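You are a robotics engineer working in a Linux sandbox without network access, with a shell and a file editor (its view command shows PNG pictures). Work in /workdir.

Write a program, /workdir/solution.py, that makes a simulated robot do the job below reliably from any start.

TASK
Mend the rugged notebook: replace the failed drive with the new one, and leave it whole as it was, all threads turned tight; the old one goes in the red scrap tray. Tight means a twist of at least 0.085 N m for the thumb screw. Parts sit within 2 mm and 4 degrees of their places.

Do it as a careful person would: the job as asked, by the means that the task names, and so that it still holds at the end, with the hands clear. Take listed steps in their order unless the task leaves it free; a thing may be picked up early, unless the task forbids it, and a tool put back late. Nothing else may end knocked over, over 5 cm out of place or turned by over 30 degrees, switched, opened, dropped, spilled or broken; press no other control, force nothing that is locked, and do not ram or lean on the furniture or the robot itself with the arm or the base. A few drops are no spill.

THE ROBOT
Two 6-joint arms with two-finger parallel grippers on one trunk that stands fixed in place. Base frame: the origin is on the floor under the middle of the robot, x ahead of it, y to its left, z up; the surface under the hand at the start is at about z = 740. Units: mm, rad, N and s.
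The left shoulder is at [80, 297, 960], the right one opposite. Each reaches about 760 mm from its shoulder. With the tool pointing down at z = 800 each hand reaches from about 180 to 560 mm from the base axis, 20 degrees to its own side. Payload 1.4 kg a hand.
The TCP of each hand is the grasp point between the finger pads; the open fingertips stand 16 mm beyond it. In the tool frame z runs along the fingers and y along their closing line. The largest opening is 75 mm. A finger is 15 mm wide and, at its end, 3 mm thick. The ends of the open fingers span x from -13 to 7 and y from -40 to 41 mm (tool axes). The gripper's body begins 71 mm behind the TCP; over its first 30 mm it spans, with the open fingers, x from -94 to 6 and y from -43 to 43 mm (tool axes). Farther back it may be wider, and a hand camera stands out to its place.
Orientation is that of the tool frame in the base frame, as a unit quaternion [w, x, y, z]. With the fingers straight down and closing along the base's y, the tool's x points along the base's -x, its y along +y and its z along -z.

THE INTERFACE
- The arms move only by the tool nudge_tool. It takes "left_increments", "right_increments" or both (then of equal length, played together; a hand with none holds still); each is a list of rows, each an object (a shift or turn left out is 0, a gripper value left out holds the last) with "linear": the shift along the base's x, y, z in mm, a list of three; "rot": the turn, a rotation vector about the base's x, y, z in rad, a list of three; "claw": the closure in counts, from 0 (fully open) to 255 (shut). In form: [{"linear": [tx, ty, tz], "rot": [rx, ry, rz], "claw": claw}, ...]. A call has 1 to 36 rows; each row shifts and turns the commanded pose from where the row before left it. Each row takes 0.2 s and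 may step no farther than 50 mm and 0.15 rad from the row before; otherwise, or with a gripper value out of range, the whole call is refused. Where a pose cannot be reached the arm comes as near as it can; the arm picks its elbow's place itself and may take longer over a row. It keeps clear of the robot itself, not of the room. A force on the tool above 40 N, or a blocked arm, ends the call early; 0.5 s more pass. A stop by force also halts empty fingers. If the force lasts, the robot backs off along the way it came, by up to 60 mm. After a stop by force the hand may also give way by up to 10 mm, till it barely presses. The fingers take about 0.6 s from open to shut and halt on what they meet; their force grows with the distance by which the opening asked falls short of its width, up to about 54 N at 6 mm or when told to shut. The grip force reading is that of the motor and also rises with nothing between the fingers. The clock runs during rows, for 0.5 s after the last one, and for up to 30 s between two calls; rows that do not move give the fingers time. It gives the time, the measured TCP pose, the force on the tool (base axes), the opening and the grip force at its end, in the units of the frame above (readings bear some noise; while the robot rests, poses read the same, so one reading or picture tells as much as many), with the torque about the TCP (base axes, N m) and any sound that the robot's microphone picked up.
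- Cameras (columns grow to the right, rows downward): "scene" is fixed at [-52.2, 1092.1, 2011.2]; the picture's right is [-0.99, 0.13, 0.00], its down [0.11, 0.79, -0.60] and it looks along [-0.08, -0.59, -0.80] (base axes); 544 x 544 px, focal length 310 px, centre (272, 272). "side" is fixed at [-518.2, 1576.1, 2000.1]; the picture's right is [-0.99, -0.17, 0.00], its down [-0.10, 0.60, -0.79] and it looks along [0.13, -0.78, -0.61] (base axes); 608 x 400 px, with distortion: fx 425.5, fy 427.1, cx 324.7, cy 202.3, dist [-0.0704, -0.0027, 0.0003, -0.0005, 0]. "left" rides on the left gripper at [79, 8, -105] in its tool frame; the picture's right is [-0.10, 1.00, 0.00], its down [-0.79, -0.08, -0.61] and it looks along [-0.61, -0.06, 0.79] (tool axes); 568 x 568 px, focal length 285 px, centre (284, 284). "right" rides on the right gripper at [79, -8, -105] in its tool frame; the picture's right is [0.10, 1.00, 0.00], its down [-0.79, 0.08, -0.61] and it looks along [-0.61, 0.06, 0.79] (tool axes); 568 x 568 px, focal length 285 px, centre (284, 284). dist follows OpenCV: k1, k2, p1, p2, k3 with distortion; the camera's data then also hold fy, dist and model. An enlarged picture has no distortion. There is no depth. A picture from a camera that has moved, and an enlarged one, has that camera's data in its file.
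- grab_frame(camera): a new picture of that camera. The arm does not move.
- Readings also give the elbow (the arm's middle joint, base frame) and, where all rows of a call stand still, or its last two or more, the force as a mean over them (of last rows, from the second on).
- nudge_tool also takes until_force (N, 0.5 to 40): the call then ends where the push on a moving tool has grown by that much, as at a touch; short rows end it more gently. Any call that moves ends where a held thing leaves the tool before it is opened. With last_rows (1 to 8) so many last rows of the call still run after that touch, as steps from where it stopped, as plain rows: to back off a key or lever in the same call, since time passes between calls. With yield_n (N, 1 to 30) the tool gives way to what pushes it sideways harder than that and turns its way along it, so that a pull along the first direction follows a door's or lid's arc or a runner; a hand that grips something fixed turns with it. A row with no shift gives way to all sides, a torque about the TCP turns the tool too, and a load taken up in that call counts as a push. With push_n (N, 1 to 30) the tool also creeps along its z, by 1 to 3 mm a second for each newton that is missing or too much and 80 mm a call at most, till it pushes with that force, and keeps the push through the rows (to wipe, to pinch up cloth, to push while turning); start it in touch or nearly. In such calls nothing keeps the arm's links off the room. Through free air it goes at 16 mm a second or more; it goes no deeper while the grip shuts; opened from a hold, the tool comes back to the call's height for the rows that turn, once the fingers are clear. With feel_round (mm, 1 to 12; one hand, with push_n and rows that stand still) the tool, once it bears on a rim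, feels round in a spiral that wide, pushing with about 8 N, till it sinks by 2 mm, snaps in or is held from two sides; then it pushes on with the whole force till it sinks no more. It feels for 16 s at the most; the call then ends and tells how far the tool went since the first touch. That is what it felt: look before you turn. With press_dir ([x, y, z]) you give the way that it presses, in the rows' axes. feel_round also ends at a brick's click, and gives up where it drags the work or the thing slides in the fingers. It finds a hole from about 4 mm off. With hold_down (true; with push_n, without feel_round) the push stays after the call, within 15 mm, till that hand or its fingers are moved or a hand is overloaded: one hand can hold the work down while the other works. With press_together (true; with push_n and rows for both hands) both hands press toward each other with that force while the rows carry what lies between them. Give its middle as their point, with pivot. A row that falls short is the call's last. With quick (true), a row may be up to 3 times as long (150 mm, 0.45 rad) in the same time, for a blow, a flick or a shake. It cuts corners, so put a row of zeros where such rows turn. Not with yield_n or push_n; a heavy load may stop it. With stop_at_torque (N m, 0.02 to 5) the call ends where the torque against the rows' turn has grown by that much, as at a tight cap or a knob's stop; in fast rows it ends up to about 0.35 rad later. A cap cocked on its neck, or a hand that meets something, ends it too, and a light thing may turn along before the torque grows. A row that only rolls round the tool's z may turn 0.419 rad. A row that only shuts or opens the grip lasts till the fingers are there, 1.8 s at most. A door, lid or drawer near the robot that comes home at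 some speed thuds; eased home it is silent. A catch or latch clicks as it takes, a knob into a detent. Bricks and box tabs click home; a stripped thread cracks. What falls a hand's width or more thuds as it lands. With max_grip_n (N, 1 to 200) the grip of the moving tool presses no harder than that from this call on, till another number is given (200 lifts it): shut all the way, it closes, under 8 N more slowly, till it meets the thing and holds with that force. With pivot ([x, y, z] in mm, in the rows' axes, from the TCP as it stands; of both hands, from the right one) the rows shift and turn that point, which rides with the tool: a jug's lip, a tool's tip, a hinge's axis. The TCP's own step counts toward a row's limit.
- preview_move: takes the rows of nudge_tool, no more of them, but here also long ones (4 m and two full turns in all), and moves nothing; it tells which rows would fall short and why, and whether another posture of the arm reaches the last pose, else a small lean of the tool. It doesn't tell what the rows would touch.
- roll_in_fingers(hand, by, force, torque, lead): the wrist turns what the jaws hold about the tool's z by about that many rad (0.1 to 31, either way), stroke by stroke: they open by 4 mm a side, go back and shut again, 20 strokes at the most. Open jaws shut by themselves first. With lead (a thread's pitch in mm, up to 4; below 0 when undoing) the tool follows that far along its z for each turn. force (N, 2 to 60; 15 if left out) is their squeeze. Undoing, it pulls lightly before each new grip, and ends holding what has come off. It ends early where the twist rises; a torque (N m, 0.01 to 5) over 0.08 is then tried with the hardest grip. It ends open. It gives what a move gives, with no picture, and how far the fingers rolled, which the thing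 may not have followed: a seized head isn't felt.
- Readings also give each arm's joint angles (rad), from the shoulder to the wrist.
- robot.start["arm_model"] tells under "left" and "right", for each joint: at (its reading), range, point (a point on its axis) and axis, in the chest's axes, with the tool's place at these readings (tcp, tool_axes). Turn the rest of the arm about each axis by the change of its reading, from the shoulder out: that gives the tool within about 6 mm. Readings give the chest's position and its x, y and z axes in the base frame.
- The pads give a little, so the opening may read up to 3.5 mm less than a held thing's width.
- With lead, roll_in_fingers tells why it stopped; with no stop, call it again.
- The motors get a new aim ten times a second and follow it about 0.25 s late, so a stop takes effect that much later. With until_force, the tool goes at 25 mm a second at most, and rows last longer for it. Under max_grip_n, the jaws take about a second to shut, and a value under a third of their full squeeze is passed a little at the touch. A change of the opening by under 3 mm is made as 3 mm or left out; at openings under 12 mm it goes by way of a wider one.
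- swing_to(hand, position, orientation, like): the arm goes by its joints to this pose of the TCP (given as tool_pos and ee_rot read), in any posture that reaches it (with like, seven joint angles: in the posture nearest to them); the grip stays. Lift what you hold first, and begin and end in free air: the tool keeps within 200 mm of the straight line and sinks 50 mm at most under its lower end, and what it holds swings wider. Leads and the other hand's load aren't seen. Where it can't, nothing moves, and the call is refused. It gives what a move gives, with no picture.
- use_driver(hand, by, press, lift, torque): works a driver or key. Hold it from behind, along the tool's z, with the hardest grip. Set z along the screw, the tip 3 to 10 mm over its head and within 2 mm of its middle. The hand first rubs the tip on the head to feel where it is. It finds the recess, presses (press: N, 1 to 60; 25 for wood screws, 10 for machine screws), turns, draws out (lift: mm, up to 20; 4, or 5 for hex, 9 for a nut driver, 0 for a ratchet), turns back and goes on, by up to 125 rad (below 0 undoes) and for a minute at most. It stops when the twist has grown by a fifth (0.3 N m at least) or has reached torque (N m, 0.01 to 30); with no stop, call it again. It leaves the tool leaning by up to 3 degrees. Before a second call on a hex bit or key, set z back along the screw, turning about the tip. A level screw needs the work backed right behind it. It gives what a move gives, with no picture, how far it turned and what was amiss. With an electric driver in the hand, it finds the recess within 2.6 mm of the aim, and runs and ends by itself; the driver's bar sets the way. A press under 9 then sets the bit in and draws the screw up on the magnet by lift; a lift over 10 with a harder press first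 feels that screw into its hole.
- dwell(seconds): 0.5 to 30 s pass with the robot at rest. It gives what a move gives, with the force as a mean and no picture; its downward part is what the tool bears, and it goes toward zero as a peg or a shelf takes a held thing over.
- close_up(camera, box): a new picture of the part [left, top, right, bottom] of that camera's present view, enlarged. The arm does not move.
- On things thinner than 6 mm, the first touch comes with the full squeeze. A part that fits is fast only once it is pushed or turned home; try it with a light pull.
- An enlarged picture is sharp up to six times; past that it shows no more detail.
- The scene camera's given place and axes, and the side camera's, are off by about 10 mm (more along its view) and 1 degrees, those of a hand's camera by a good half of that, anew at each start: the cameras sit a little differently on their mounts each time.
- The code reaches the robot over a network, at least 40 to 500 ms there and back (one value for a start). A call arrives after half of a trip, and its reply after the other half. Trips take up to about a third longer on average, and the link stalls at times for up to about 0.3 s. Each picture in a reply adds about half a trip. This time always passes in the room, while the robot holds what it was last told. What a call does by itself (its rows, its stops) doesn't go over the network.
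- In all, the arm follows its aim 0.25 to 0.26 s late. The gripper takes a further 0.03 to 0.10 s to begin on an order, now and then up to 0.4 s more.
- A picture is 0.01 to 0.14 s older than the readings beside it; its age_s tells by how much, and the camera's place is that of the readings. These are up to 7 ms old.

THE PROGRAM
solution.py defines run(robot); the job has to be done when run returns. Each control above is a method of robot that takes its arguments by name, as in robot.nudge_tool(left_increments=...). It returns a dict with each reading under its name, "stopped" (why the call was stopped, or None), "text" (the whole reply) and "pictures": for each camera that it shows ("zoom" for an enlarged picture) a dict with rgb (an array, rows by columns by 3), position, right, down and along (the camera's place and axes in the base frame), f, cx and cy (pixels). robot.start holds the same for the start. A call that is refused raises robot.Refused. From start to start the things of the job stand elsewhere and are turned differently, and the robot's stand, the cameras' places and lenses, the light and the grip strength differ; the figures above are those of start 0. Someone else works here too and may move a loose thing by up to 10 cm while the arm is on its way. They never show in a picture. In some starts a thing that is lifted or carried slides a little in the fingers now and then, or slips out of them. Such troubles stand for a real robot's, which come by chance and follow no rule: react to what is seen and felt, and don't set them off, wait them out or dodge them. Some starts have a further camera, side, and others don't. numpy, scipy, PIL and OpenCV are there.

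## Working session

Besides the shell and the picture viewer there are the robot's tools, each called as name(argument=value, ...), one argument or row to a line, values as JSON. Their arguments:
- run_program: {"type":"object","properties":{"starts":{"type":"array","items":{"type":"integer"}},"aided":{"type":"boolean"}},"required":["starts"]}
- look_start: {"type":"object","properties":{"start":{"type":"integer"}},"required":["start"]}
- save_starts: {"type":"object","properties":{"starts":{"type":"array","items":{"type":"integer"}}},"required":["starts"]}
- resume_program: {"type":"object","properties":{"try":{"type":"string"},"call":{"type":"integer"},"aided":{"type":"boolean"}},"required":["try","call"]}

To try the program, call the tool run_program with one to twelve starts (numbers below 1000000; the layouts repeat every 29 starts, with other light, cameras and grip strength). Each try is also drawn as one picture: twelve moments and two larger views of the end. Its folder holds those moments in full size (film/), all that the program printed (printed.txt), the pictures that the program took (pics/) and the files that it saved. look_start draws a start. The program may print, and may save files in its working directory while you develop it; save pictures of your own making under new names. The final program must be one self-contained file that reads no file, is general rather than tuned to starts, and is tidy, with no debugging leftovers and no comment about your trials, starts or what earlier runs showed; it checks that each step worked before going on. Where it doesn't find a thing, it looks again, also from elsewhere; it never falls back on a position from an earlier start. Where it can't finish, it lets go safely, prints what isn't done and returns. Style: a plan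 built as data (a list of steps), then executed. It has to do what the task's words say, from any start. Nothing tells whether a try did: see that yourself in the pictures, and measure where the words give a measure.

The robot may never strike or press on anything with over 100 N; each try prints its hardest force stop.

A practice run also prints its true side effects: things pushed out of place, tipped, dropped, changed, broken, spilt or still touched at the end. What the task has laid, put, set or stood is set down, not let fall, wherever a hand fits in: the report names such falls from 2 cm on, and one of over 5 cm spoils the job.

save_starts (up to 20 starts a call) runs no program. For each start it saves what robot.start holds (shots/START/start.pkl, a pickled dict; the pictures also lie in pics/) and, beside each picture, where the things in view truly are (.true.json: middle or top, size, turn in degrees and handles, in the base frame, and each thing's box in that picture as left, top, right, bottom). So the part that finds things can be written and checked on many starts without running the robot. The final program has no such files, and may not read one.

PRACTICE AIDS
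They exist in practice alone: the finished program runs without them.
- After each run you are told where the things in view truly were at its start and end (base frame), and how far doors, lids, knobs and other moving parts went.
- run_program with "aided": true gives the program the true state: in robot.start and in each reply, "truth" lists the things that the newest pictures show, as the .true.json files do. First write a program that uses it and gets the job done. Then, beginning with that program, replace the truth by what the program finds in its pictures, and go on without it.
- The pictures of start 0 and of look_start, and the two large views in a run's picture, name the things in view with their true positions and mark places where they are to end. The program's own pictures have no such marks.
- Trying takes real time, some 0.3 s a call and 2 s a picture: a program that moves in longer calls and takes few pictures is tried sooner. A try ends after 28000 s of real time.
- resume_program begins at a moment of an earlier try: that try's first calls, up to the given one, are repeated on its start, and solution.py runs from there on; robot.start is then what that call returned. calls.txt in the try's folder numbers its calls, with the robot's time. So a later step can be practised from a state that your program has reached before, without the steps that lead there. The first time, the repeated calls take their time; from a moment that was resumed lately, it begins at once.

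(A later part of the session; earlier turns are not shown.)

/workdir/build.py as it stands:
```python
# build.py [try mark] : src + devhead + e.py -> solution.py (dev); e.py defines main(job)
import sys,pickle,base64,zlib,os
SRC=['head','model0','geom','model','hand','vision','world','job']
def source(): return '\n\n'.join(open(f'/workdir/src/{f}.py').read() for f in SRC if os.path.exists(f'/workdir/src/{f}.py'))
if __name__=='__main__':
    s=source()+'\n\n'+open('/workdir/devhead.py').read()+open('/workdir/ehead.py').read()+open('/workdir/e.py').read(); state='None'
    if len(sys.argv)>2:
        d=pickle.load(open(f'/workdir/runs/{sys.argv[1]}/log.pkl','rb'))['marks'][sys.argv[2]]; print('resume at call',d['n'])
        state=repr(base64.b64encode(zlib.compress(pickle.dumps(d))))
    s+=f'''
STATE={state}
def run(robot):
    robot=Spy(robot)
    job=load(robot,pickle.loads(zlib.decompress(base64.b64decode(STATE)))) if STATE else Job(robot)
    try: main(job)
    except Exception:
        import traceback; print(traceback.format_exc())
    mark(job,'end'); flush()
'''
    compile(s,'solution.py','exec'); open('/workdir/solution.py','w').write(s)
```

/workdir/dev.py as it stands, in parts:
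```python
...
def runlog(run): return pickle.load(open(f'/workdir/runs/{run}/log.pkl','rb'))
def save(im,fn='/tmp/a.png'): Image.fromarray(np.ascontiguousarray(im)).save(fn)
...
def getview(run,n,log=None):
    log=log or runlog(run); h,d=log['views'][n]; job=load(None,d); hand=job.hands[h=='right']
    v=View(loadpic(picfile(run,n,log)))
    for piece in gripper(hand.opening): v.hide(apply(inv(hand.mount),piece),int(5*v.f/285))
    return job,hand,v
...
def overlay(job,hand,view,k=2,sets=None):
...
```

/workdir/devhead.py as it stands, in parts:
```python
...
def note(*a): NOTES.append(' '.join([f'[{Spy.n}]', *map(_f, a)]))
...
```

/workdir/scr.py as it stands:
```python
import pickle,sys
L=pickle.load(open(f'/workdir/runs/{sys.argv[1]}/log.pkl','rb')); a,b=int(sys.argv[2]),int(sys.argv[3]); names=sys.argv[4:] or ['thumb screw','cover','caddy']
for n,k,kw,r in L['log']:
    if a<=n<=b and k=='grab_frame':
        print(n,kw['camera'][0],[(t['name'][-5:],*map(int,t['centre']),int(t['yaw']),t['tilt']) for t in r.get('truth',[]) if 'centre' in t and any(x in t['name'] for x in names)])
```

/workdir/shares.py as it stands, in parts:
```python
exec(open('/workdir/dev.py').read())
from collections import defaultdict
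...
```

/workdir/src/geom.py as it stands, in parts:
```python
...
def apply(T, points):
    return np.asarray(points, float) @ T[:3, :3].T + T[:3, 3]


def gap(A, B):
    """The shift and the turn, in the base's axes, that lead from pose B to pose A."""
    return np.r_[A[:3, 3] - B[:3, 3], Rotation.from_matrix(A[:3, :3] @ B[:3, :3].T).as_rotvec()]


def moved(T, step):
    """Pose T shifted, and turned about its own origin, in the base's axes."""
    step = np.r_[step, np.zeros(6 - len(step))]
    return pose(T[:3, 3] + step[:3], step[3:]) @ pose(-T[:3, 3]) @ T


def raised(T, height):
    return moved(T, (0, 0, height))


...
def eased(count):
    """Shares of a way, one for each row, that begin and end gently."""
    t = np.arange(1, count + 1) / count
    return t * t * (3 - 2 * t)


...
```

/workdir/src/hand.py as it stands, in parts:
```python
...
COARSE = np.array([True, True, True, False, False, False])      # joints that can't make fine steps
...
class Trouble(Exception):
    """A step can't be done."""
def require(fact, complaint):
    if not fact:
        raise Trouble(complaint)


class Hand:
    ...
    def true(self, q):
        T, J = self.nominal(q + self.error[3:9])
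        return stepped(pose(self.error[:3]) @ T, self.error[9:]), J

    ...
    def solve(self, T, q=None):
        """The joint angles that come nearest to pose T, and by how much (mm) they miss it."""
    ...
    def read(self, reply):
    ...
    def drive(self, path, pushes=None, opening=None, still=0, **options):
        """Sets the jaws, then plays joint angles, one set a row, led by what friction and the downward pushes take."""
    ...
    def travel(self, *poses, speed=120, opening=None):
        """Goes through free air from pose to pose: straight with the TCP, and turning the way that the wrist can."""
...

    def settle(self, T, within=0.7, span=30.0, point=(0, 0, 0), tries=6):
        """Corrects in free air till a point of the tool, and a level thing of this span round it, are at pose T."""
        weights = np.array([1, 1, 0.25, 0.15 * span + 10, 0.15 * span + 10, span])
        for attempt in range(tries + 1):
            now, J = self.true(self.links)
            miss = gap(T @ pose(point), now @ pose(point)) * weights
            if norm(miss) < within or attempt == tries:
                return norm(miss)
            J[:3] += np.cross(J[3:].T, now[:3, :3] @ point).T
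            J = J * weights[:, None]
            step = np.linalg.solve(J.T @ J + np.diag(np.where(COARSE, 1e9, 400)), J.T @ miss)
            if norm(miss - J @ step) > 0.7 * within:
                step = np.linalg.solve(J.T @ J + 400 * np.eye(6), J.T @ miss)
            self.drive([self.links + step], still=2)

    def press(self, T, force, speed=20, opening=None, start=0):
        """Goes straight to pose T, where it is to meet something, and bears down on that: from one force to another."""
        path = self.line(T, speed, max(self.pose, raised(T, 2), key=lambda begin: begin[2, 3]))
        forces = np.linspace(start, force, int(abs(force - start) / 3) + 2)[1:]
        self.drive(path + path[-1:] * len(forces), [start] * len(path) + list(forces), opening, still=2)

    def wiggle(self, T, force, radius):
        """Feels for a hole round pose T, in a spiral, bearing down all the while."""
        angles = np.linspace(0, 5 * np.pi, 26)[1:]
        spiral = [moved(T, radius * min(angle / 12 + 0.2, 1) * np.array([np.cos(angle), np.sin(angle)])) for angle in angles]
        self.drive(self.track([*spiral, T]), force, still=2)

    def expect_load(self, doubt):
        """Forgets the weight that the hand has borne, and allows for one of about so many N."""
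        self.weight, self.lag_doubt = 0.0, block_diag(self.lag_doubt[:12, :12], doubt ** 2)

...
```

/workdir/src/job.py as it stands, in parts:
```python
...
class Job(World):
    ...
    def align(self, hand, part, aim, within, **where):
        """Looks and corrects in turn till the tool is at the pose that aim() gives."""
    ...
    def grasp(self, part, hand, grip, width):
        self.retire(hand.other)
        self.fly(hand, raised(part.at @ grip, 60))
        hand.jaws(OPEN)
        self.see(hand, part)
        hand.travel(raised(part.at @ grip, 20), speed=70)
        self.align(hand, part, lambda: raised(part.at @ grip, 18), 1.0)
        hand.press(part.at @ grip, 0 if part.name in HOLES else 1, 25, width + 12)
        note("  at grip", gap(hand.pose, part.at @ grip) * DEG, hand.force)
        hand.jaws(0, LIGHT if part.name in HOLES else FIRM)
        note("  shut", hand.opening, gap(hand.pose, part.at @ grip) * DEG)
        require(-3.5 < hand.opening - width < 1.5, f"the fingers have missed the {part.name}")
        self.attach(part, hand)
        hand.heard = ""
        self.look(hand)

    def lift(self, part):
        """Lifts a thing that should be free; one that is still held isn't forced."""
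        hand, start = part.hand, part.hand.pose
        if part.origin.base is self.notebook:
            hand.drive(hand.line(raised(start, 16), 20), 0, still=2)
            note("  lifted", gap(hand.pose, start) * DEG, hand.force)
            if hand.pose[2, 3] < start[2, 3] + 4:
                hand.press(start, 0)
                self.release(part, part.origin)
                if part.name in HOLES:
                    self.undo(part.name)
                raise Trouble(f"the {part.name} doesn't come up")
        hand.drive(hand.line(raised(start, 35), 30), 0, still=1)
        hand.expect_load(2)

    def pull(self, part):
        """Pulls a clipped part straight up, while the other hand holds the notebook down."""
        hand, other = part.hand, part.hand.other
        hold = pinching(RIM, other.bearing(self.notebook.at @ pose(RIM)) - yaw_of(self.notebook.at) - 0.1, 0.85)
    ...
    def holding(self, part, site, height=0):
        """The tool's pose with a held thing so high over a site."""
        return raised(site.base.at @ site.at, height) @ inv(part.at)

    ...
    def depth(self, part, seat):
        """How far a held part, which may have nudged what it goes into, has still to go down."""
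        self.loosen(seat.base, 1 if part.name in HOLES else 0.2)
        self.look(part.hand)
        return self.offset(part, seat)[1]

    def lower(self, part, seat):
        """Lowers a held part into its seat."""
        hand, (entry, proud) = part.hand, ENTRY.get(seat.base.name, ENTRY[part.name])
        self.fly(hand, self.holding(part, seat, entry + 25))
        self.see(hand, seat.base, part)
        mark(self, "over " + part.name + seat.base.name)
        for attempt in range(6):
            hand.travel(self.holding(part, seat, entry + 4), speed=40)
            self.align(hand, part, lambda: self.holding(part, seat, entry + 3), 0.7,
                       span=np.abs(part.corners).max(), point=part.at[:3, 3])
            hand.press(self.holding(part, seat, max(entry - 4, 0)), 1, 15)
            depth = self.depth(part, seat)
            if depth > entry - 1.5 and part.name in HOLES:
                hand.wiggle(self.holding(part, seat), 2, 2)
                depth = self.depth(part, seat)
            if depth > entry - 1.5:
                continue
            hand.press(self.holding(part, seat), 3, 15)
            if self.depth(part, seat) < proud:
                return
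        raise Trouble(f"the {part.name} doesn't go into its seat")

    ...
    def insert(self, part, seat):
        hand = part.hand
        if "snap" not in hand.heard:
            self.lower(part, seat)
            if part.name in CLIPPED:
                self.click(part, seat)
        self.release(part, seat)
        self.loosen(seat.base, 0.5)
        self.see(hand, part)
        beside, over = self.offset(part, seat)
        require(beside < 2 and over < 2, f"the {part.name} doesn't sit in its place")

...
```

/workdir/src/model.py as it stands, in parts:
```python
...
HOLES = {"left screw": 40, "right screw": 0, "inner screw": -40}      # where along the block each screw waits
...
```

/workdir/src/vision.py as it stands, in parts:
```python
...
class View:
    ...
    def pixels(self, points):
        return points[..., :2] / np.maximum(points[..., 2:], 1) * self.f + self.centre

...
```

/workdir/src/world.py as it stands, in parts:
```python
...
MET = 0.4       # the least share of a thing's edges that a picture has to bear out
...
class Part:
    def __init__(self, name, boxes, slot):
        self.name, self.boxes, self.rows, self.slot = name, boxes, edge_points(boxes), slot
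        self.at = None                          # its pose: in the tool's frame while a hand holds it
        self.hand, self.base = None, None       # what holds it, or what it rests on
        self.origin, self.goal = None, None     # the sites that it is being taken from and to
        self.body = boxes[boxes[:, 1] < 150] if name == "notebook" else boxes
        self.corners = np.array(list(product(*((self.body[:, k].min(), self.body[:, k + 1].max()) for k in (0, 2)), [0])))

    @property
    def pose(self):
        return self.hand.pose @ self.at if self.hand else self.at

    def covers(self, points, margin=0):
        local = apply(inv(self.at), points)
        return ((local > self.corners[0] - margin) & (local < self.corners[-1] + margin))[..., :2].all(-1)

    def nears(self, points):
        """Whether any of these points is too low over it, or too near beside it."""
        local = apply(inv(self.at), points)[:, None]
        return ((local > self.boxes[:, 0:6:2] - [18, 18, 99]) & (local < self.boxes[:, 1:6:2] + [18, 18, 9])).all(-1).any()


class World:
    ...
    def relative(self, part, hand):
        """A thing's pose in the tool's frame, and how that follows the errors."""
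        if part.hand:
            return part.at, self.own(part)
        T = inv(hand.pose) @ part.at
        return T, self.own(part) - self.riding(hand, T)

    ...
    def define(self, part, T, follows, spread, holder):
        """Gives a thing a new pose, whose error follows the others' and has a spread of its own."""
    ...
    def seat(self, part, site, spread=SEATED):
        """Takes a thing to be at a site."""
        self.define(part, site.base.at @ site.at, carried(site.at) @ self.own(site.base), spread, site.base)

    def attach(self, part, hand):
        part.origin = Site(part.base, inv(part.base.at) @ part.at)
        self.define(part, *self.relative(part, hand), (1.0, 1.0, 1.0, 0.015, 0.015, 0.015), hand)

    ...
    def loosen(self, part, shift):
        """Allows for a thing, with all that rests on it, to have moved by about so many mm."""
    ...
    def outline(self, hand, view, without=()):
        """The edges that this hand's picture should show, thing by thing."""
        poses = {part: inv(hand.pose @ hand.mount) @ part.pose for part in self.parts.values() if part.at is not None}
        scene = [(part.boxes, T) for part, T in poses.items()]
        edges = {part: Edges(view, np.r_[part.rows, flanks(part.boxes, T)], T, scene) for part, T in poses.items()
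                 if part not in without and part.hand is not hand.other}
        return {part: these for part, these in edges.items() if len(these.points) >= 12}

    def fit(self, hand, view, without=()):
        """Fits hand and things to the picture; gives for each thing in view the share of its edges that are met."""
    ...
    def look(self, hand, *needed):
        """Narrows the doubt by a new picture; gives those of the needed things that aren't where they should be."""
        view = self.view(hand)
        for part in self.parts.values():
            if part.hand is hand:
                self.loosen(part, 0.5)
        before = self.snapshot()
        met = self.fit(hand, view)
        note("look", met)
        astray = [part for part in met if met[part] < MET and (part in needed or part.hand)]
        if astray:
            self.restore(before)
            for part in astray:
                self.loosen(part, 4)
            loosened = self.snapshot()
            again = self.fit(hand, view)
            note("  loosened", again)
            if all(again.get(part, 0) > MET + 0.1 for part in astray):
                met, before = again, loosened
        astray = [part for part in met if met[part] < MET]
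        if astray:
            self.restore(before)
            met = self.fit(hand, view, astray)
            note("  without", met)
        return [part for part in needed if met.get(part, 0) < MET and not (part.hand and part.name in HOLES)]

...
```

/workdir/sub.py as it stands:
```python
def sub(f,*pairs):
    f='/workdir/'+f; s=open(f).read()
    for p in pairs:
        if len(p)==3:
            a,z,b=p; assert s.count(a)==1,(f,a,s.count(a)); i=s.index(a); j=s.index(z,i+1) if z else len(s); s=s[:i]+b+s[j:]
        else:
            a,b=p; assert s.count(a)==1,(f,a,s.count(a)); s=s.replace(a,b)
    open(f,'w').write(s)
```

```bash
cd /workdir && for s in 5 9 0; do echo == $s; grep "####\|offset\|^[a-zA-Z]" runs/037_start$s/notes.txt | cut -c1-90 | head -75; done
```

```text
== 5
[22] #### done 0 find the notebook cpu 4.42 time 46.60 [('service cover', [461.0, 165.0, 7
[24] #### done 1 find the screw block cpu 2.13 time 51.10 [('service cover', [461.0, 165.0
[70] #### done 3 undo the cover's left screw cpu 2.96 time 220.70 [('service cover', [461.
[86]   offset [0.37 1.17 8.38 0.   0.73 0.13] 8.47
[88]   offset [-1.07  0.01  0.58  0.31  1.9  -0.03] 0.84
[90]   offset [-0.74 -0.03  0.46 -0.22  2.11  0.21] 0.74
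[94]   offset [ 0.85 -0.97  0.04  0.    0.    0.23] 0.04
[94] #### done s0 stow cpu 1.97 time 267.30 [('service cover', [461.0, 165.0, 789.0], -90.
[120]   offset [-0.36  0.24 -0.83  0.55 -0.07  0.2 ] -0.75
[122]   offset [-0.14  0.21 -1.02  0.09 -0.03  0.02] -1.00
[126]   offset [-0.55 -0.13 -0.01  0.   -0.    0.02] -0.01
[126] #### done b0 back cpu 2.57 time 315.20 [('service cover', [461.0, 165.0, 789.0], -90
[142]   offset [ 1.77  0.37  8.43  0.17 -0.21  0.75] 8.47
[144]   offset [-0.03  0.57  3.11 -0.01  0.29  0.26] 3.15
[146]   offset [ 0.57  0.59  3.05 -0.07 -0.09 -0.01] 3.07
[150]   offset [ 0.9   0.31  0.01  0.   -0.    0.04] 0.01
[150] #### done s1 stow cpu 1.84 time 358.30 [('service cover', [461.0, 165.0, 789.0], -90
[171]   offset [-0.27  0.6  -0.23  0.19  0.04 -0.04] -0.20
[173]   offset [-0.16  0.57 -0.36  0.16  0.05  0.14] -0.34
[177]   offset [-0.47 -0.06 -0.    0.   -0.    0.14] -0.00
[177] #### done b1 back cpu 2.00 time 401.10 [('service cover', [461.0, 165.0, 789.0], -90
[198]   offset [-0.89  0.22  0.69  0.11  1.2  -0.12] 0.85
[200]   offset [-0.25  0.71 -0.35  0.02  1.3   0.22] -0.19
[204]   offset [-0.56  0.28 -0.    0.   -0.    0.19] -0.00
[204] #### done s2 stow cpu 1.53 time 443.50 [('service cover', [461.0, 165.0, 789.0], -90
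[225]   offset [ 1.31 -0.33  3.16  1.69 -0.13  0.19] 3.38
[227]   offset [  3.4    0.35  -1.76 -16.72  -0.08  10.78] 0.39
[229]   offset [  0.48  -2.38  -4.62  -3.9  -18.48  -0.85] -1.99
I don't see the left screw where it should be
I don't see the left screw where it should be
the fingers have missed the left screw
the fingers have missed the left screw
the fingers have missed the left screw
[275] #### FAILED b2 back cpu 19.61 time 579.70 [('service cover', [461.0, 165.0, 789.0], 
Traceback (most recent call last):
AssertionError
== 9
[22] #### done 0 find the notebook cpu 4.10 time 50.00 [('service cover', [511.0, 115.0, 7
[24] #### done 1 find the screw block cpu 1.98 time 54.40 [('service cover', [511.0, 115.0
[71] #### done 3 undo the cover's left screw cpu 2.91 time 231.50 [('service cover', [511.
[105]   offset [0.28 0.12 3.94 0.59 0.09 0.1 ] 4.02
[107]   offset [ 0.93  0.25  0.19  0.11 -0.3  -0.01] 0.24
[111]   offset [-0.09  0.71 -0.01 -0.   -0.   -0.06] -0.01
[111] #### done s0 stow cpu 2.44 time 296.00 [('service cover', [511.0, 115.0, 789.0], -90
[143]   offset [-0.57 -0.11  0.89  0.05 -0.08 -0.  ] 0.90
[145]   offset [-0.52 -0.13  0.77  0.07  0.1   0.  ] 0.79
[149]   offset [-0.63 -0.02 -0.    0.   -0.    0.  ] -0.00
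[149] #### done b0 back cpu 2.60 time 355.80 [('service cover', [511.0, 115.0, 789.0], -90
[170]   offset [-0.65 -0.32  4.03 -0.03  0.06 -0.01] 4.04
[172]   offset [ 1.94 -0.04  2.22  0.08  0.44  0.01] 2.28
[176]   offset [ 1.19 -0.26 -0.    0.   -0.    0.02] -0.00
[176] #### done s1 stow cpu 1.95 time 400.50 [('service cover', [511.0, 115.0, 789.0], -90
[196]   offset [ 2.26 -0.37  4.1  -0.37 -0.85  0.09] 4.25
[198]   offset [ 2.11 -0.09  4.12 -0.46 -0.67  0.1 ] 4.25
[203]   offset [ 2.11 -0.4   4.04 -0.28 -0.67  0.07] 4.15
[205]   offset [ 1.55  2.54  4.16  1.47 -0.39  0.21] 4.38
[215]   offset [ 1.75 -0.56  4.35 -0.55 -0.16 -0.04] 4.44
[217]   offset [ 1.82  0.31  4.23  0.33 -0.34  0.03] 4.31
[226]   offset [ 1.82 -0.85  4.47 -0.56 -0.1   0.19] 4.55
[228]   offset [ 2.15 -0.81  4.37 -0.14 -0.45  0.09] 4.44
[235]   offset [ 2.32  0.27  4.5  -0.01 -0.49  0.02] 4.56
[237]   offset [ 2.3   1.69  4.55  0.12 -0.68  0.14] 4.65
[247]   offset [ 0.87 -0.04  4.57  0.13 -0.26 -0.04] 4.61
[249]   offset [ 1.31  0.45  4.54  0.3  -0.17  0.26] 4.60
the left screw doesn't go into its seat
[255]   offset [-1.1  -0.89  1.31 -0.3   0.11  0.23] 1.36
[257]   offset [-1.47 -0.62  1.02 -2.34 -3.92  0.06] 1.77
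[261]   offset [-0.68 -0.05  0.01  0.    0.    0.06] 0.01
[261] #### done b1 back cpu 9.81 time 551.90 [('service cover', [511.0, 115.0, 789.0], -90
[284]   offset [-1.64  0.2   1.29  0.25  0.62 -0.3 ] 1.40
[286]   offset [ 0.83 -0.52 -0.2  -0.52  1.76  0.17] 0.07
[290]   offset [ 0.33 -0.56  0.    0.   -0.    0.09] 0.00
[290] #### done s2 stow cpu 2.23 time 600.10 [('service cover', [511.0, 115.0, 789.0], -90
[313]   offset [ 0.61 -1.15  4.01  0.43  0.31 -0.16] 4.10
[315]   offset [-0.9   0.8   0.07 -0.21  0.27  0.08] 0.13
[317]   offset [-0.98  0.91 -0.01  0.23  0.14  0.15] 0.04
[321]   offset [-0.59 -0.    0.01  0.   -0.    0.08] 0.01
[321] #### done b2 back cpu 3.00 time 655.90 [('service cover', [511.0, 116.0, 789.0], -90
[341]   offset [ 2.    1.32  6.8  -0.2  -0.02 -0.42] 6.83
[343]   offset [ 0.7  -0.26  3.55 -0.03 -0.02 -0.14] 3.56
[345]   offset [ 1.04 -0.39  3.19 -0.06  0.07 -0.04] 3.21
[349]   offset [ 0.97 -1.55  0.01  0.   -0.   -0.02] 0.01
[349] #### done s3 stow cpu 2.24 time 706.20 [('service cover', [511.0, 116.0, 789.0], -90
[383]   offset [ 0.55 -0.39  4.62 -0.24  0.27  0.17] 4.69
[385]   offset [-3.17  0.43  2.66  0.49 -2.12  0.21] 2.97
stopped in row 4 (left hand): the held thing left the tool; the commanded pose is now the 
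I find no way for the left screw
I find no way for the left screw
I find no way for the left screw
I find no way for the left screw
[403] #### FAILED b3 back cpu 69.16 time 853.20 [('service cover', [511.0, 116.0, 789.0], 
Traceback (most recent call last):
AssertionError
== 0
[22] #### done 0 find the notebook cpu 3.95 time 53.10 [('service cover', [561.0, 215.0, 7
[24] #### done 1 find the screw block cpu 1.62 time 57.60 [('service cover', [561.0, 215.0
[82] #### done 3 undo the cover's left screw cpu 3.06 time 264.70 [('service cover', [561.
[101]   offset [ 0.24  2.95  9.45 -0.14 -0.22  0.42] 9.49
[103]   offset [-0.18  2.29  8.27  0.08 -0.13 -0.13] 8.30
[110]   offset [ 1.48  1.06  9.09 -0.14 -0.34  0.23] 9.15
[112]   offset [ 0.72  0.54  7.71 -0.04 -0.15  0.08] 7.73
[122]   offset [ 1.04  1.32  8.51  0.18 -0.07  0.25] 8.54
[124]   offset [1.05 0.72 7.69 0.27 0.06 0.09] 7.73
[134]   offset [ 1.15  0.18  8.1   0.29 -0.27  0.21] 8.17
[136]   offset [ 1.76 -0.05  6.77  0.04 -0.32 -0.12] 6.81
[142]   offset [-1.57 -0.47  3.29 -0.04  0.06 -0.19] 3.30
[144]   offset [ 0.63 -0.11  2.55 -0.04  0.04 -0.13] 2.56
[148]   offset [ 0.87 -0.23  0.01  0.   -0.   -0.1 ] 0.01
[148] #### done s0 stow cpu 4.46 time 394.70 [('service cover', [561.0, 215.0, 789.0], -90
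[181]   offset [ 1.74 -1.19 -0.97 -0.21 -0.29 -0.39] -0.91
[183]   offset [-0.47 -2.17 -3.25 -2.94 12.92 -0.43] -1.36
[187]   offset [-0.55 -0.26 -0.   -0.   -0.   -0.4 ] -0.00
[187] #### done b0 back cpu 3.16 time 461.30 [('service cover', [561.0, 216.0, 789.0], -90
[214]   offset [ 0.83  0.37  7.76  0.16 -0.3  -0.17] 7.82
[216]   offset [ 0.62  0.39  6.53 -0.25  0.22 -0.05] 6.59
[221]   offset [ 0.96 -0.07  8.33  0.22 -0.4  -0.08] 8.41
[223]   offset [ 1.68  0.33  7.37  0.05 -0.1   0.29] 7.39
[228]   offset [ 0.88  0.93  8.6  -0.13 -0.14  0.17] 8.63
[230]   offset [ 1.31  0.57  7.1  -0.23  0.08 -0.01] 7.14
[236]   offset [ 0.54  0.53  8.29 -0.09 -0.21  0.24] 8.32
[238]   offset [-2.21  0.16  2.59  0.28  0.25  0.08] 2.66
[240]   offset [-0.19  0.56  2.28  0.02  0.38  0.1 ] 2.33
[244]   offset [ 1.18  0.44  0.03  0.   -0.    0.17] 0.03
[244] #### done s1 stow cpu 4.00 time 573.50 [('service cover', [561.0, 216.0, 789.0], -90
[264]   offset [ 1.75 -0.93  2.87 -1.29  0.1  -0.34] 3.03
[266]   offset [ 1.32  0.01 -0.48  0.9   0.84  0.1 ] -0.27
[268]   offset [ 1.63 -0.04 -0.59  0.53  0.48 -0.08] -0.47
[272]   offset [-0.26 -0.14 -0.04  0.   -0.   -0.08] -0.04
[272] #### done b1 back cpu 2.79 time 630.90 [('service cover', [561.0, 216.0, 789.0], -90
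[293]   offset [-0.83  0.82  2.48 -0.01  0.17  0.2 ] 2.51
[295]   offset [ 0.56  0.69  1.63 -0.05  0.2  -0.11] 1.66
[299]   offset [ 1.24  0.15  0.03  0.   -0.   -0.11] 0.03
[299] #### done s2 stow cpu 1.92 time 680.80 [('service cover', [561.0, 216.0, 789.0], -90
[324]   offset [ 7.86 -1.11 -4.62  3.79  1.79  0.3 ] -3.95
[326]   offset [ 8.15 -1.67 -4.11  0.28 -1.23 -0.28] -3.93
[330]   offset [-0.29 -0.14 -0.05 -0.   -0.   -0.2 ] -0.05
[330] #### done b2 back cpu 3.94 time 737.10 [('service cover', [561.0, 216.0, 789.0], -90
[353]   offset [0.46 0.18 7.24 0.18 0.15 0.18] 7.28
[355]   offset [-0.39  0.84  1.07  0.22  1.01  0.17] 1.22
[357]   offset [ 1.19  0.04  0.83 -0.13  0.57 -0.24] 0.92
[361]   offset [ 2.11 -0.42  0.04  0.   -0.   -0.3 ] 0.04
the left screw doesn't sit in its place
[378]   offset [-1.58  0.69  1.1   0.45  0.57  0.07] 1.23
[380]   offset [ 1.8  -0.17  0.54 -0.22  0.39  0.15] 0.61
[384]   offset [ 1.69 -0.68  0.01  0.   -0.    0.18] 0.01
[384] #### done s3 stow cpu 3.50 time 838.90 [('service cover', [561.0, 216.0, 789.0], -90
[400]   offset [ 0.76 -0.07  2.95 -0.22 -0.19 -0.01] 3.00
[402]   offset [ 1.12 -0.03  2.91 -0.04 -0.23  0.4 ] 2.94
[410]   offset [ 1.64  0.17  2.49  2.15 -2.86 -0.27] 3.09
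[412]   offset [ 2.15  1.44 -1.39  0.5  -0.37  0.26] -1.28
[414]   offset [ 2.2   1.71 -1.46 -0.46 -2.66  0.43] -1.08
[418]   offset [-0.27  0.08 -0.04  0.   -0.    0.25] -0.04
[418] #### done b3 back cpu 5.73 time 911.20 [('service cover', [561.0, 216.0, 789.0], -90
[437]   offset [ 2.65  0.23  7.95 -0.05 -0.34  0.07] 7.99
[439]   offset [-1.53  0.16  0.95 -0.55  2.06  0.04] 1.27
[441]   offset [ 0.52  0.28  0.57 -0.01  1.84 -0.15] 0.80
[445]   offset [ 0.69  0.33  0.02  0.   -0.   -0.19] 0.02
[445] #### done s4 stow cpu 2.26 time 965.90 [('service cover', [561.0, 216.0, 789.0], -90
[462]   offset [ 2.66  0.14  5.76  0.06 -0.73 -0.06] 5.85
[464]   offset [ 3.15  1.01  4.07  5.38 -2.76 -1.05] 5.04
[470]   offset [ 2.53 -0.26  5.83 -0.12 -0.61 -0.09] 5.92
[472]   offset [ 3.43 -0.22  5.56 -0.17 -0.97  0.06] 5.70
[476]   offset [ 2.26  0.97  5.   -0.1  -0.8   0.29] 5.11
[478]   offset [-0.37  0.16  0.93  4.89 -4.54  0.77] 2.06
[480]   offset [-0.55 -0.16  1.29  0.21 -0.4   0.08] 1.36
[484]   offset [-0.56 -0.09  0.    0.   -0.    0.46] 0.00
[484] #### done b4 back cpu 7.50 time 1051.20 [('service cover', [561.0, 216.0, 789.0], -9
```

```bash
cd /workdir && python scr.py 037_start13 99 140 thumb\ screw | cut -c1-120; python scr.py 037_start5 215 235 thumb\ screw| cut -c1-120;  python scr.py 037_start9 186 260 thumb\ screw| cut -c1-120; python scr.py 037_start9 370 403 thumb\ screw| cut -c1-120
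cat > crop.py <<'E'
# crop.py run n... : enlarged crops round the fingertips, with the believed edges (as left by the run's fit)
exec(open("/workdir/dev.py").read())
run=sys.argv[1]; L=runlog(run); ims=[]
for n in map(int,sys.argv[2:]):
    job,hand,v=getview(run,abs(n),L); v.hidden0=v.hidden.copy()
    if n>0: job.fit(hand,v)
    sets=[(e,inv(hand.mount)@job.relative(p,hand)[0]) for p,e in job.outline(hand,v).items()] if n>0 else []
    v.hidden[:]=0
    im=overlay(job,hand,v,6,sets)[::-1,::-1]; c=(v.pixels(apply(inv(hand.mount),(0,0,22)))*6).astype(int)
    im=np.ascontiguousarray(im[c[1]-210:c[1]+210,c[0]-210:c[0]+210][::-1,::-1]); cv2.putText(im,str(n),(5,20),0,.7,(255,0,255),2); ims.append(im)
while len(ims)%4: ims.append(ims[0]*0)
save(np.vstack([np.hstack(ims[i:i+4]) for i in range(0,len(ims),4)]))
E
python crop.py 037_start9 194 196 198 203 205 215 217 226 255 381 383 385
```

```text
99 l [('screw', 361, -89, 756, 83, 0), ('screw', 461, 127, 786, -90, 0)]
101 l [('screw', 361, -89, 756, 83, 0), ('screw', 461, 127, 786, -90, 0)]
105 l [('screw', 360, -90, 757, 82, 1), ('screw', 461, 127, 786, -90, 0)]
108 l [('screw', 461, 301, 821, 135, 0), ('screw', 461, 127, 786, -90, 0)]
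110 l [('screw', 462, 302, 801, 135, 1), ('screw', 461, 127, 786, -90, 0)]
117 l [('screw', 472, 303, 795, 137, 11), ('screw', 461, 127, 786, -90, 0)]
124 l [('screw', 473, 303, 794, 137, 18), ('screw', 461, 127, 786, -90, 0)]
131 l [('screw', 474, 303, 794, 137, 22), ('screw', 461, 127, 786, -90, 0)]
139 l [('screw', 479, 303, 802, 139, 29), ('screw', 461, 127, 786, -90, 0)]
215 l [('screw', 406, -138, 757, 84, 1), ('screw', 511, 77, 786, -90, 0)]
218 l [('screw', 510, 251, 819, 129, 1), ('screw', 511, 77, 786, -90, 0)]
220 l [('screw', 511, 251, 798, 130, 1), ('screw', 511, 77, 786, -90, 0)]
225 l [('screw', 512, 251, 794, 130, 3), ('screw', 511, 77, 786, -90, 0)]
227 l [('screw', 512, 252, 794, 130, 4), ('screw', 511, 77, 786, -90, 0)]
229 l [('screw', 508, 248, 795, 119, 12), ('screw', 511, 77, 786, -90, 0)]
233 l [('screw', 504, 246, 792, 134, 55), ('screw', 511, 77, 786, -90, 0)]
235 l [('screw', 504, 246, 792, 134, 55), ('screw', 511, 77, 786, -90, 0)]
187 l [('screw', 558, 204, 818, 124, 0), ('screw', 561, 27, 786, -90, 0)]
189 l [('screw', 563, 203, 799, 124, 1), ('screw', 561, 27, 786, -90, 0)]
194 l [('screw', 561, 203, 796, 125, 1), ('screw', 561, 27, 786, -90, 0)]
196 l [('screw', 564, 203, 795, 124, 2), ('screw', 561, 27, 786, -90, 0)]
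198 l [('screw', 564, 203, 795, 124, 2), ('screw', 561, 27, 786, -90, 0)]
200 l [('screw', 560, 203, 796, 124, 2), ('screw', 561, 27, 786, -90, 0)]
203 l [('screw', 564, 203, 795, 124, 1), ('screw', 561, 27, 786, -90, 0)]
205 l [('screw', 564, 206, 795, 124, 1), ('screw', 561, 27, 786, -90, 0)]
207 l [('screw', 562, 205, 800, 124, 2), ('screw', 561, 27, 786, -90, 0)]
210 l [('screw', 562, 203, 797, 124, 3), ('screw', 561, 27, 786, -90, 0)]
215 l [('screw', 564, 203, 795, 124, 3), ('screw', 561, 27, 786, -90, 0)]
217 l [('screw', 564, 204, 795, 124, 3), ('screw', 561, 27, 786, -90, 0)]
219 l [('screw', 563, 204, 799, 124, 3), ('screw', 561, 27, 786, -90, 0)]
226 l [('screw', 564, 203, 795, 124, 4), ('screw', 561, 27, 786, -90, 0)]
228 l [('screw', 564, 203, 795, 124, 3), ('screw', 561, 27, 786, -90, 0)]
230 l [('screw', 563, 204, 800, 124, 3), ('screw', 561, 27, 786, -90, 0)]
233 l [('screw', 562, 204, 796, 124, 4), ('screw', 561, 27, 786, -90, 0)]
235 l [('screw', 565, 204, 795, 124, 3), ('screw', 561, 27, 786, -90, 0)]
237 l [('screw', 565, 205, 795, 124, 3), ('screw', 561, 27, 786, -90, 0)]
239 l [('screw', 561, 204, 795, 124, 4), ('screw', 561, 27, 786, -90, 0)]
247 l [('screw', 563, 204, 795, 124, 4), ('screw', 561, 27, 786, -90, 0)]
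249 l [('screw', 564, 204, 795, 124, 4), ('screw', 561, 27, 786, -90, 0)]
251 l [('screw', 563, 203, 820, 124, 4), ('screw', 561, 27, 786, -90, 0)]
253 l [('screw', 562, 204, 798, 124, 4), ('screw', 561, 27, 786, -90, 0)]
255 l [('screw', 561, 203, 791, 125, 6), ('screw', 561, 27, 786, -90, 0)]
257 l [('screw', 561, 203, 791, 125, 6), ('screw', 561, 27, 786, -90, 0)]
370 l [('screw', 562, 204, 798, 127, 6), ('screw', 561, 28, 786, -90, 0)]
377 l [('screw', 562, 203, 797, 127, 7), ('screw', 561, 28, 786, -90, 0)]
383 l [('screw', 562, 202, 794, 125, 9), ('screw', 561, 28, 786, -90, 0)]
385 l [('screw', 561, 204, 791, 119, 0), ('screw', 561, 28, 786, -90, 0)]
391 l [('screw', 561, 204, 791, 118, 0), ('screw', 561, 28, 786, -90, 0)]
393 l [('screw', 561, 204, 791, 118, 0), ('screw', 561, 28, 786, -90, 0)]
395 l [('screw', 561, 204, 791, 118, 0), ('screw', 561, 28, 786, -90, 0)]
397 l [('screw', 561, 204, 791, 118, 0), ('screw', 561, 28, 786, -90, 0)]
399 l [('screw', 561, 204, 791, 118, 0), ('screw', 561, 28, 786, -90, 0)]
401 l [('screw', 561, 204, 791, 118, 0), ('screw', 561, 28, 786, -90, 0)]
403 l [('screw', 561, 204, 791, 118, 0), ('screw', 561, 28, 786, -90, 0)]Traceback (most recent call last):
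  File "/workdir/crop.py", line 5, in <module>
    job,hand,v=getview(run,abs(n),L); v.hidden0=v.hidden.copy()
               ~~~~~~~^^^^^^^^^^^^^^
  File "<string>", line 14, in getview
KeyError: 381
```

View /tmp/a.png

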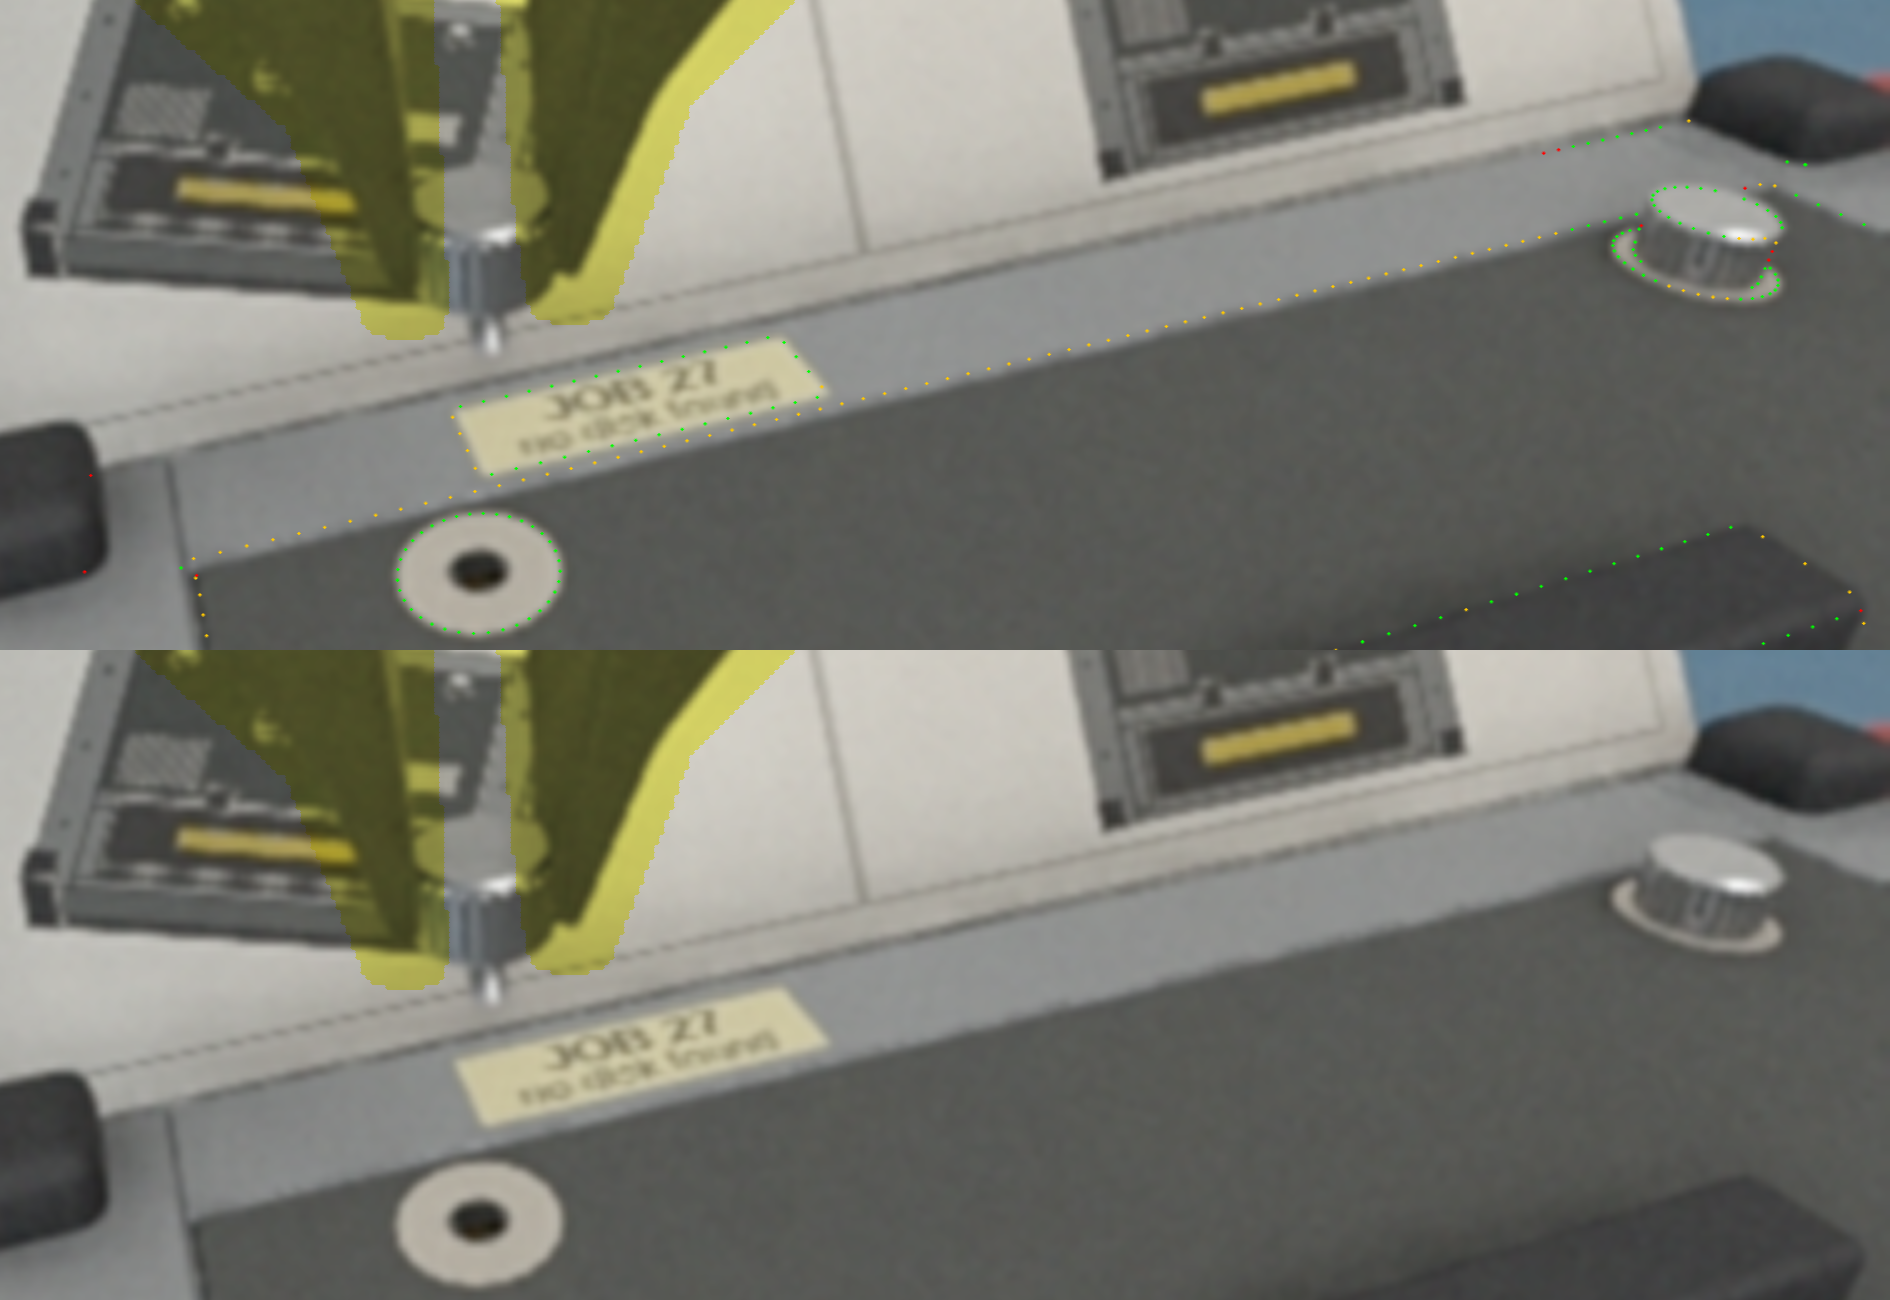

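```bash
cd /workdir && python - <<'E'
from sub import sub
sub('src/world.py',
 ("        return [part for part in needed if met.get(part, 0) < MET and not (part.hand and part.name in HOLES)]","        return [part for part in needed if met.get(part, 0) < MET and not part.hidden]"),
 ("                 if part not in without and part.hand is not hand.other}","                 if part not in without and part.hand is not hand.other and not part.hidden}"),
 ("    def covers(self, points, margin=0):",'''    @property
    def hidden(self):
        """The fingers leave too little of a screw to be seen."""
        return self.hand and self.name in HOLES

    def covers(self, points, margin=0):'''))
sub('src/hand.py',
 ("    def settle(self, T, within","    def press(self, T",
 '''    def settle(self, T, within=0.7, span=30.0, point=(0, 0, 0), way=(0, 0, 1), tries=8):
        """Corrects in free air till a point of the tool, and a level thing of this span round it, are in line with pose T."""
        weights = block_diag(np.eye(3) - 0.75 * np.outer(way, way) / np.dot(way, way), 0.15 * span + 10, 0.15 * span + 10, span)
        for attempt in range(tries + 1):
            now, J = self.true(self.links)
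            miss = weights @ gap(T @ pose(point), now @ pose(point))
            if norm(miss) < within or attempt == tries:
                return norm(miss)
            J[:3] += np.cross(J[3:].T, now[:3, :3] @ point).T
            J = weights @ J
            step = np.linalg.solve(J.T @ J + np.diag(np.where(COARSE, 1e9, 400)), J.T @ miss)
            if norm(miss - J @ step) > 0.7 * within:
                step = np.linalg.solve(J.T @ J + 400 * np.eye(6), J.T @ miss)
            self.drive([self.links + step], still=2)

    def sweep(self, point):
        """How a point of the tool moves for each rad of the shoulder."""
        T, J = self.true(self.links)
        return J[:3, 1] + np.cross(J[3:, 1], T[:3, :3] @ point)

    def dip(self, depth, point):
        """Lowers a point of the tool by the shoulder alone, so that the other joints add no error to its course."""
        turn = -depth / self.sweep(point)[2] * np.eye(6)[1]
        self.drive([self.links + share * turn for share in eased(4)], 0, still=2)

'''),
 ("    def wiggle(self","    def expect_load",""))
sub('src/job.py',
 ("        self.attach(part, hand)\n        hand.heard = \"\"\n        self.look(hand)\n",
  '''        if part.name in HOLES:
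            self.loosen(part.base, 1)
        self.attach(part, hand)
        hand.heard = ""
        self.look(hand)
        if part.hidden:
            self.define(part, pose(gap(part.at, inv(grip))[:3] * [1, 0, 1]) @ inv(grip), 0, np.zeros(6), hand)
            note("  in hand", gap(part.at, inv(grip))[:3])
'''),
 ("        for attempt in range(6):\n            hand.travel(self.holding(part, seat, entry + 4)","        raise Trouble(f\"the {part.name} doesn't go into",
  '''        for shift in (0, 1.2, -1.2, 0, 2.4, -2.4):
            point = part.at[:3, 3]
            way = hand.sweep(point) / hand.sweep(point)[2]

            def aim():
                beside = (seat.base.at @ seat.at)[:3, 0] * (shift if part.hidden else 0)
                return moved(self.holding(part, seat, entry), beside + 3.5 * way)

            hand.travel(raised(aim(), 1), speed=40)
            self.align(hand, part, aim, 0.5 if part.hidden else 0.7, span=np.abs(part.corners).max(), point=point, way=way)
            hand.dip(gap(part.pose, seat.base.at @ seat.at)[2] - entry + 5.5, point)
            if self.depth(part, seat) < entry - 1.8:
                hand.press(self.holding(part, seat), 3, 15)
                if self.depth(part, seat) < proud:
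                    return
'''),
 ("        require(beside < 2 and over < 2,","        require(beside < (2 if seat.base is self.notebook else 3.5) and over < 2,"))
E
python build.py
```

```text
(no output)
```

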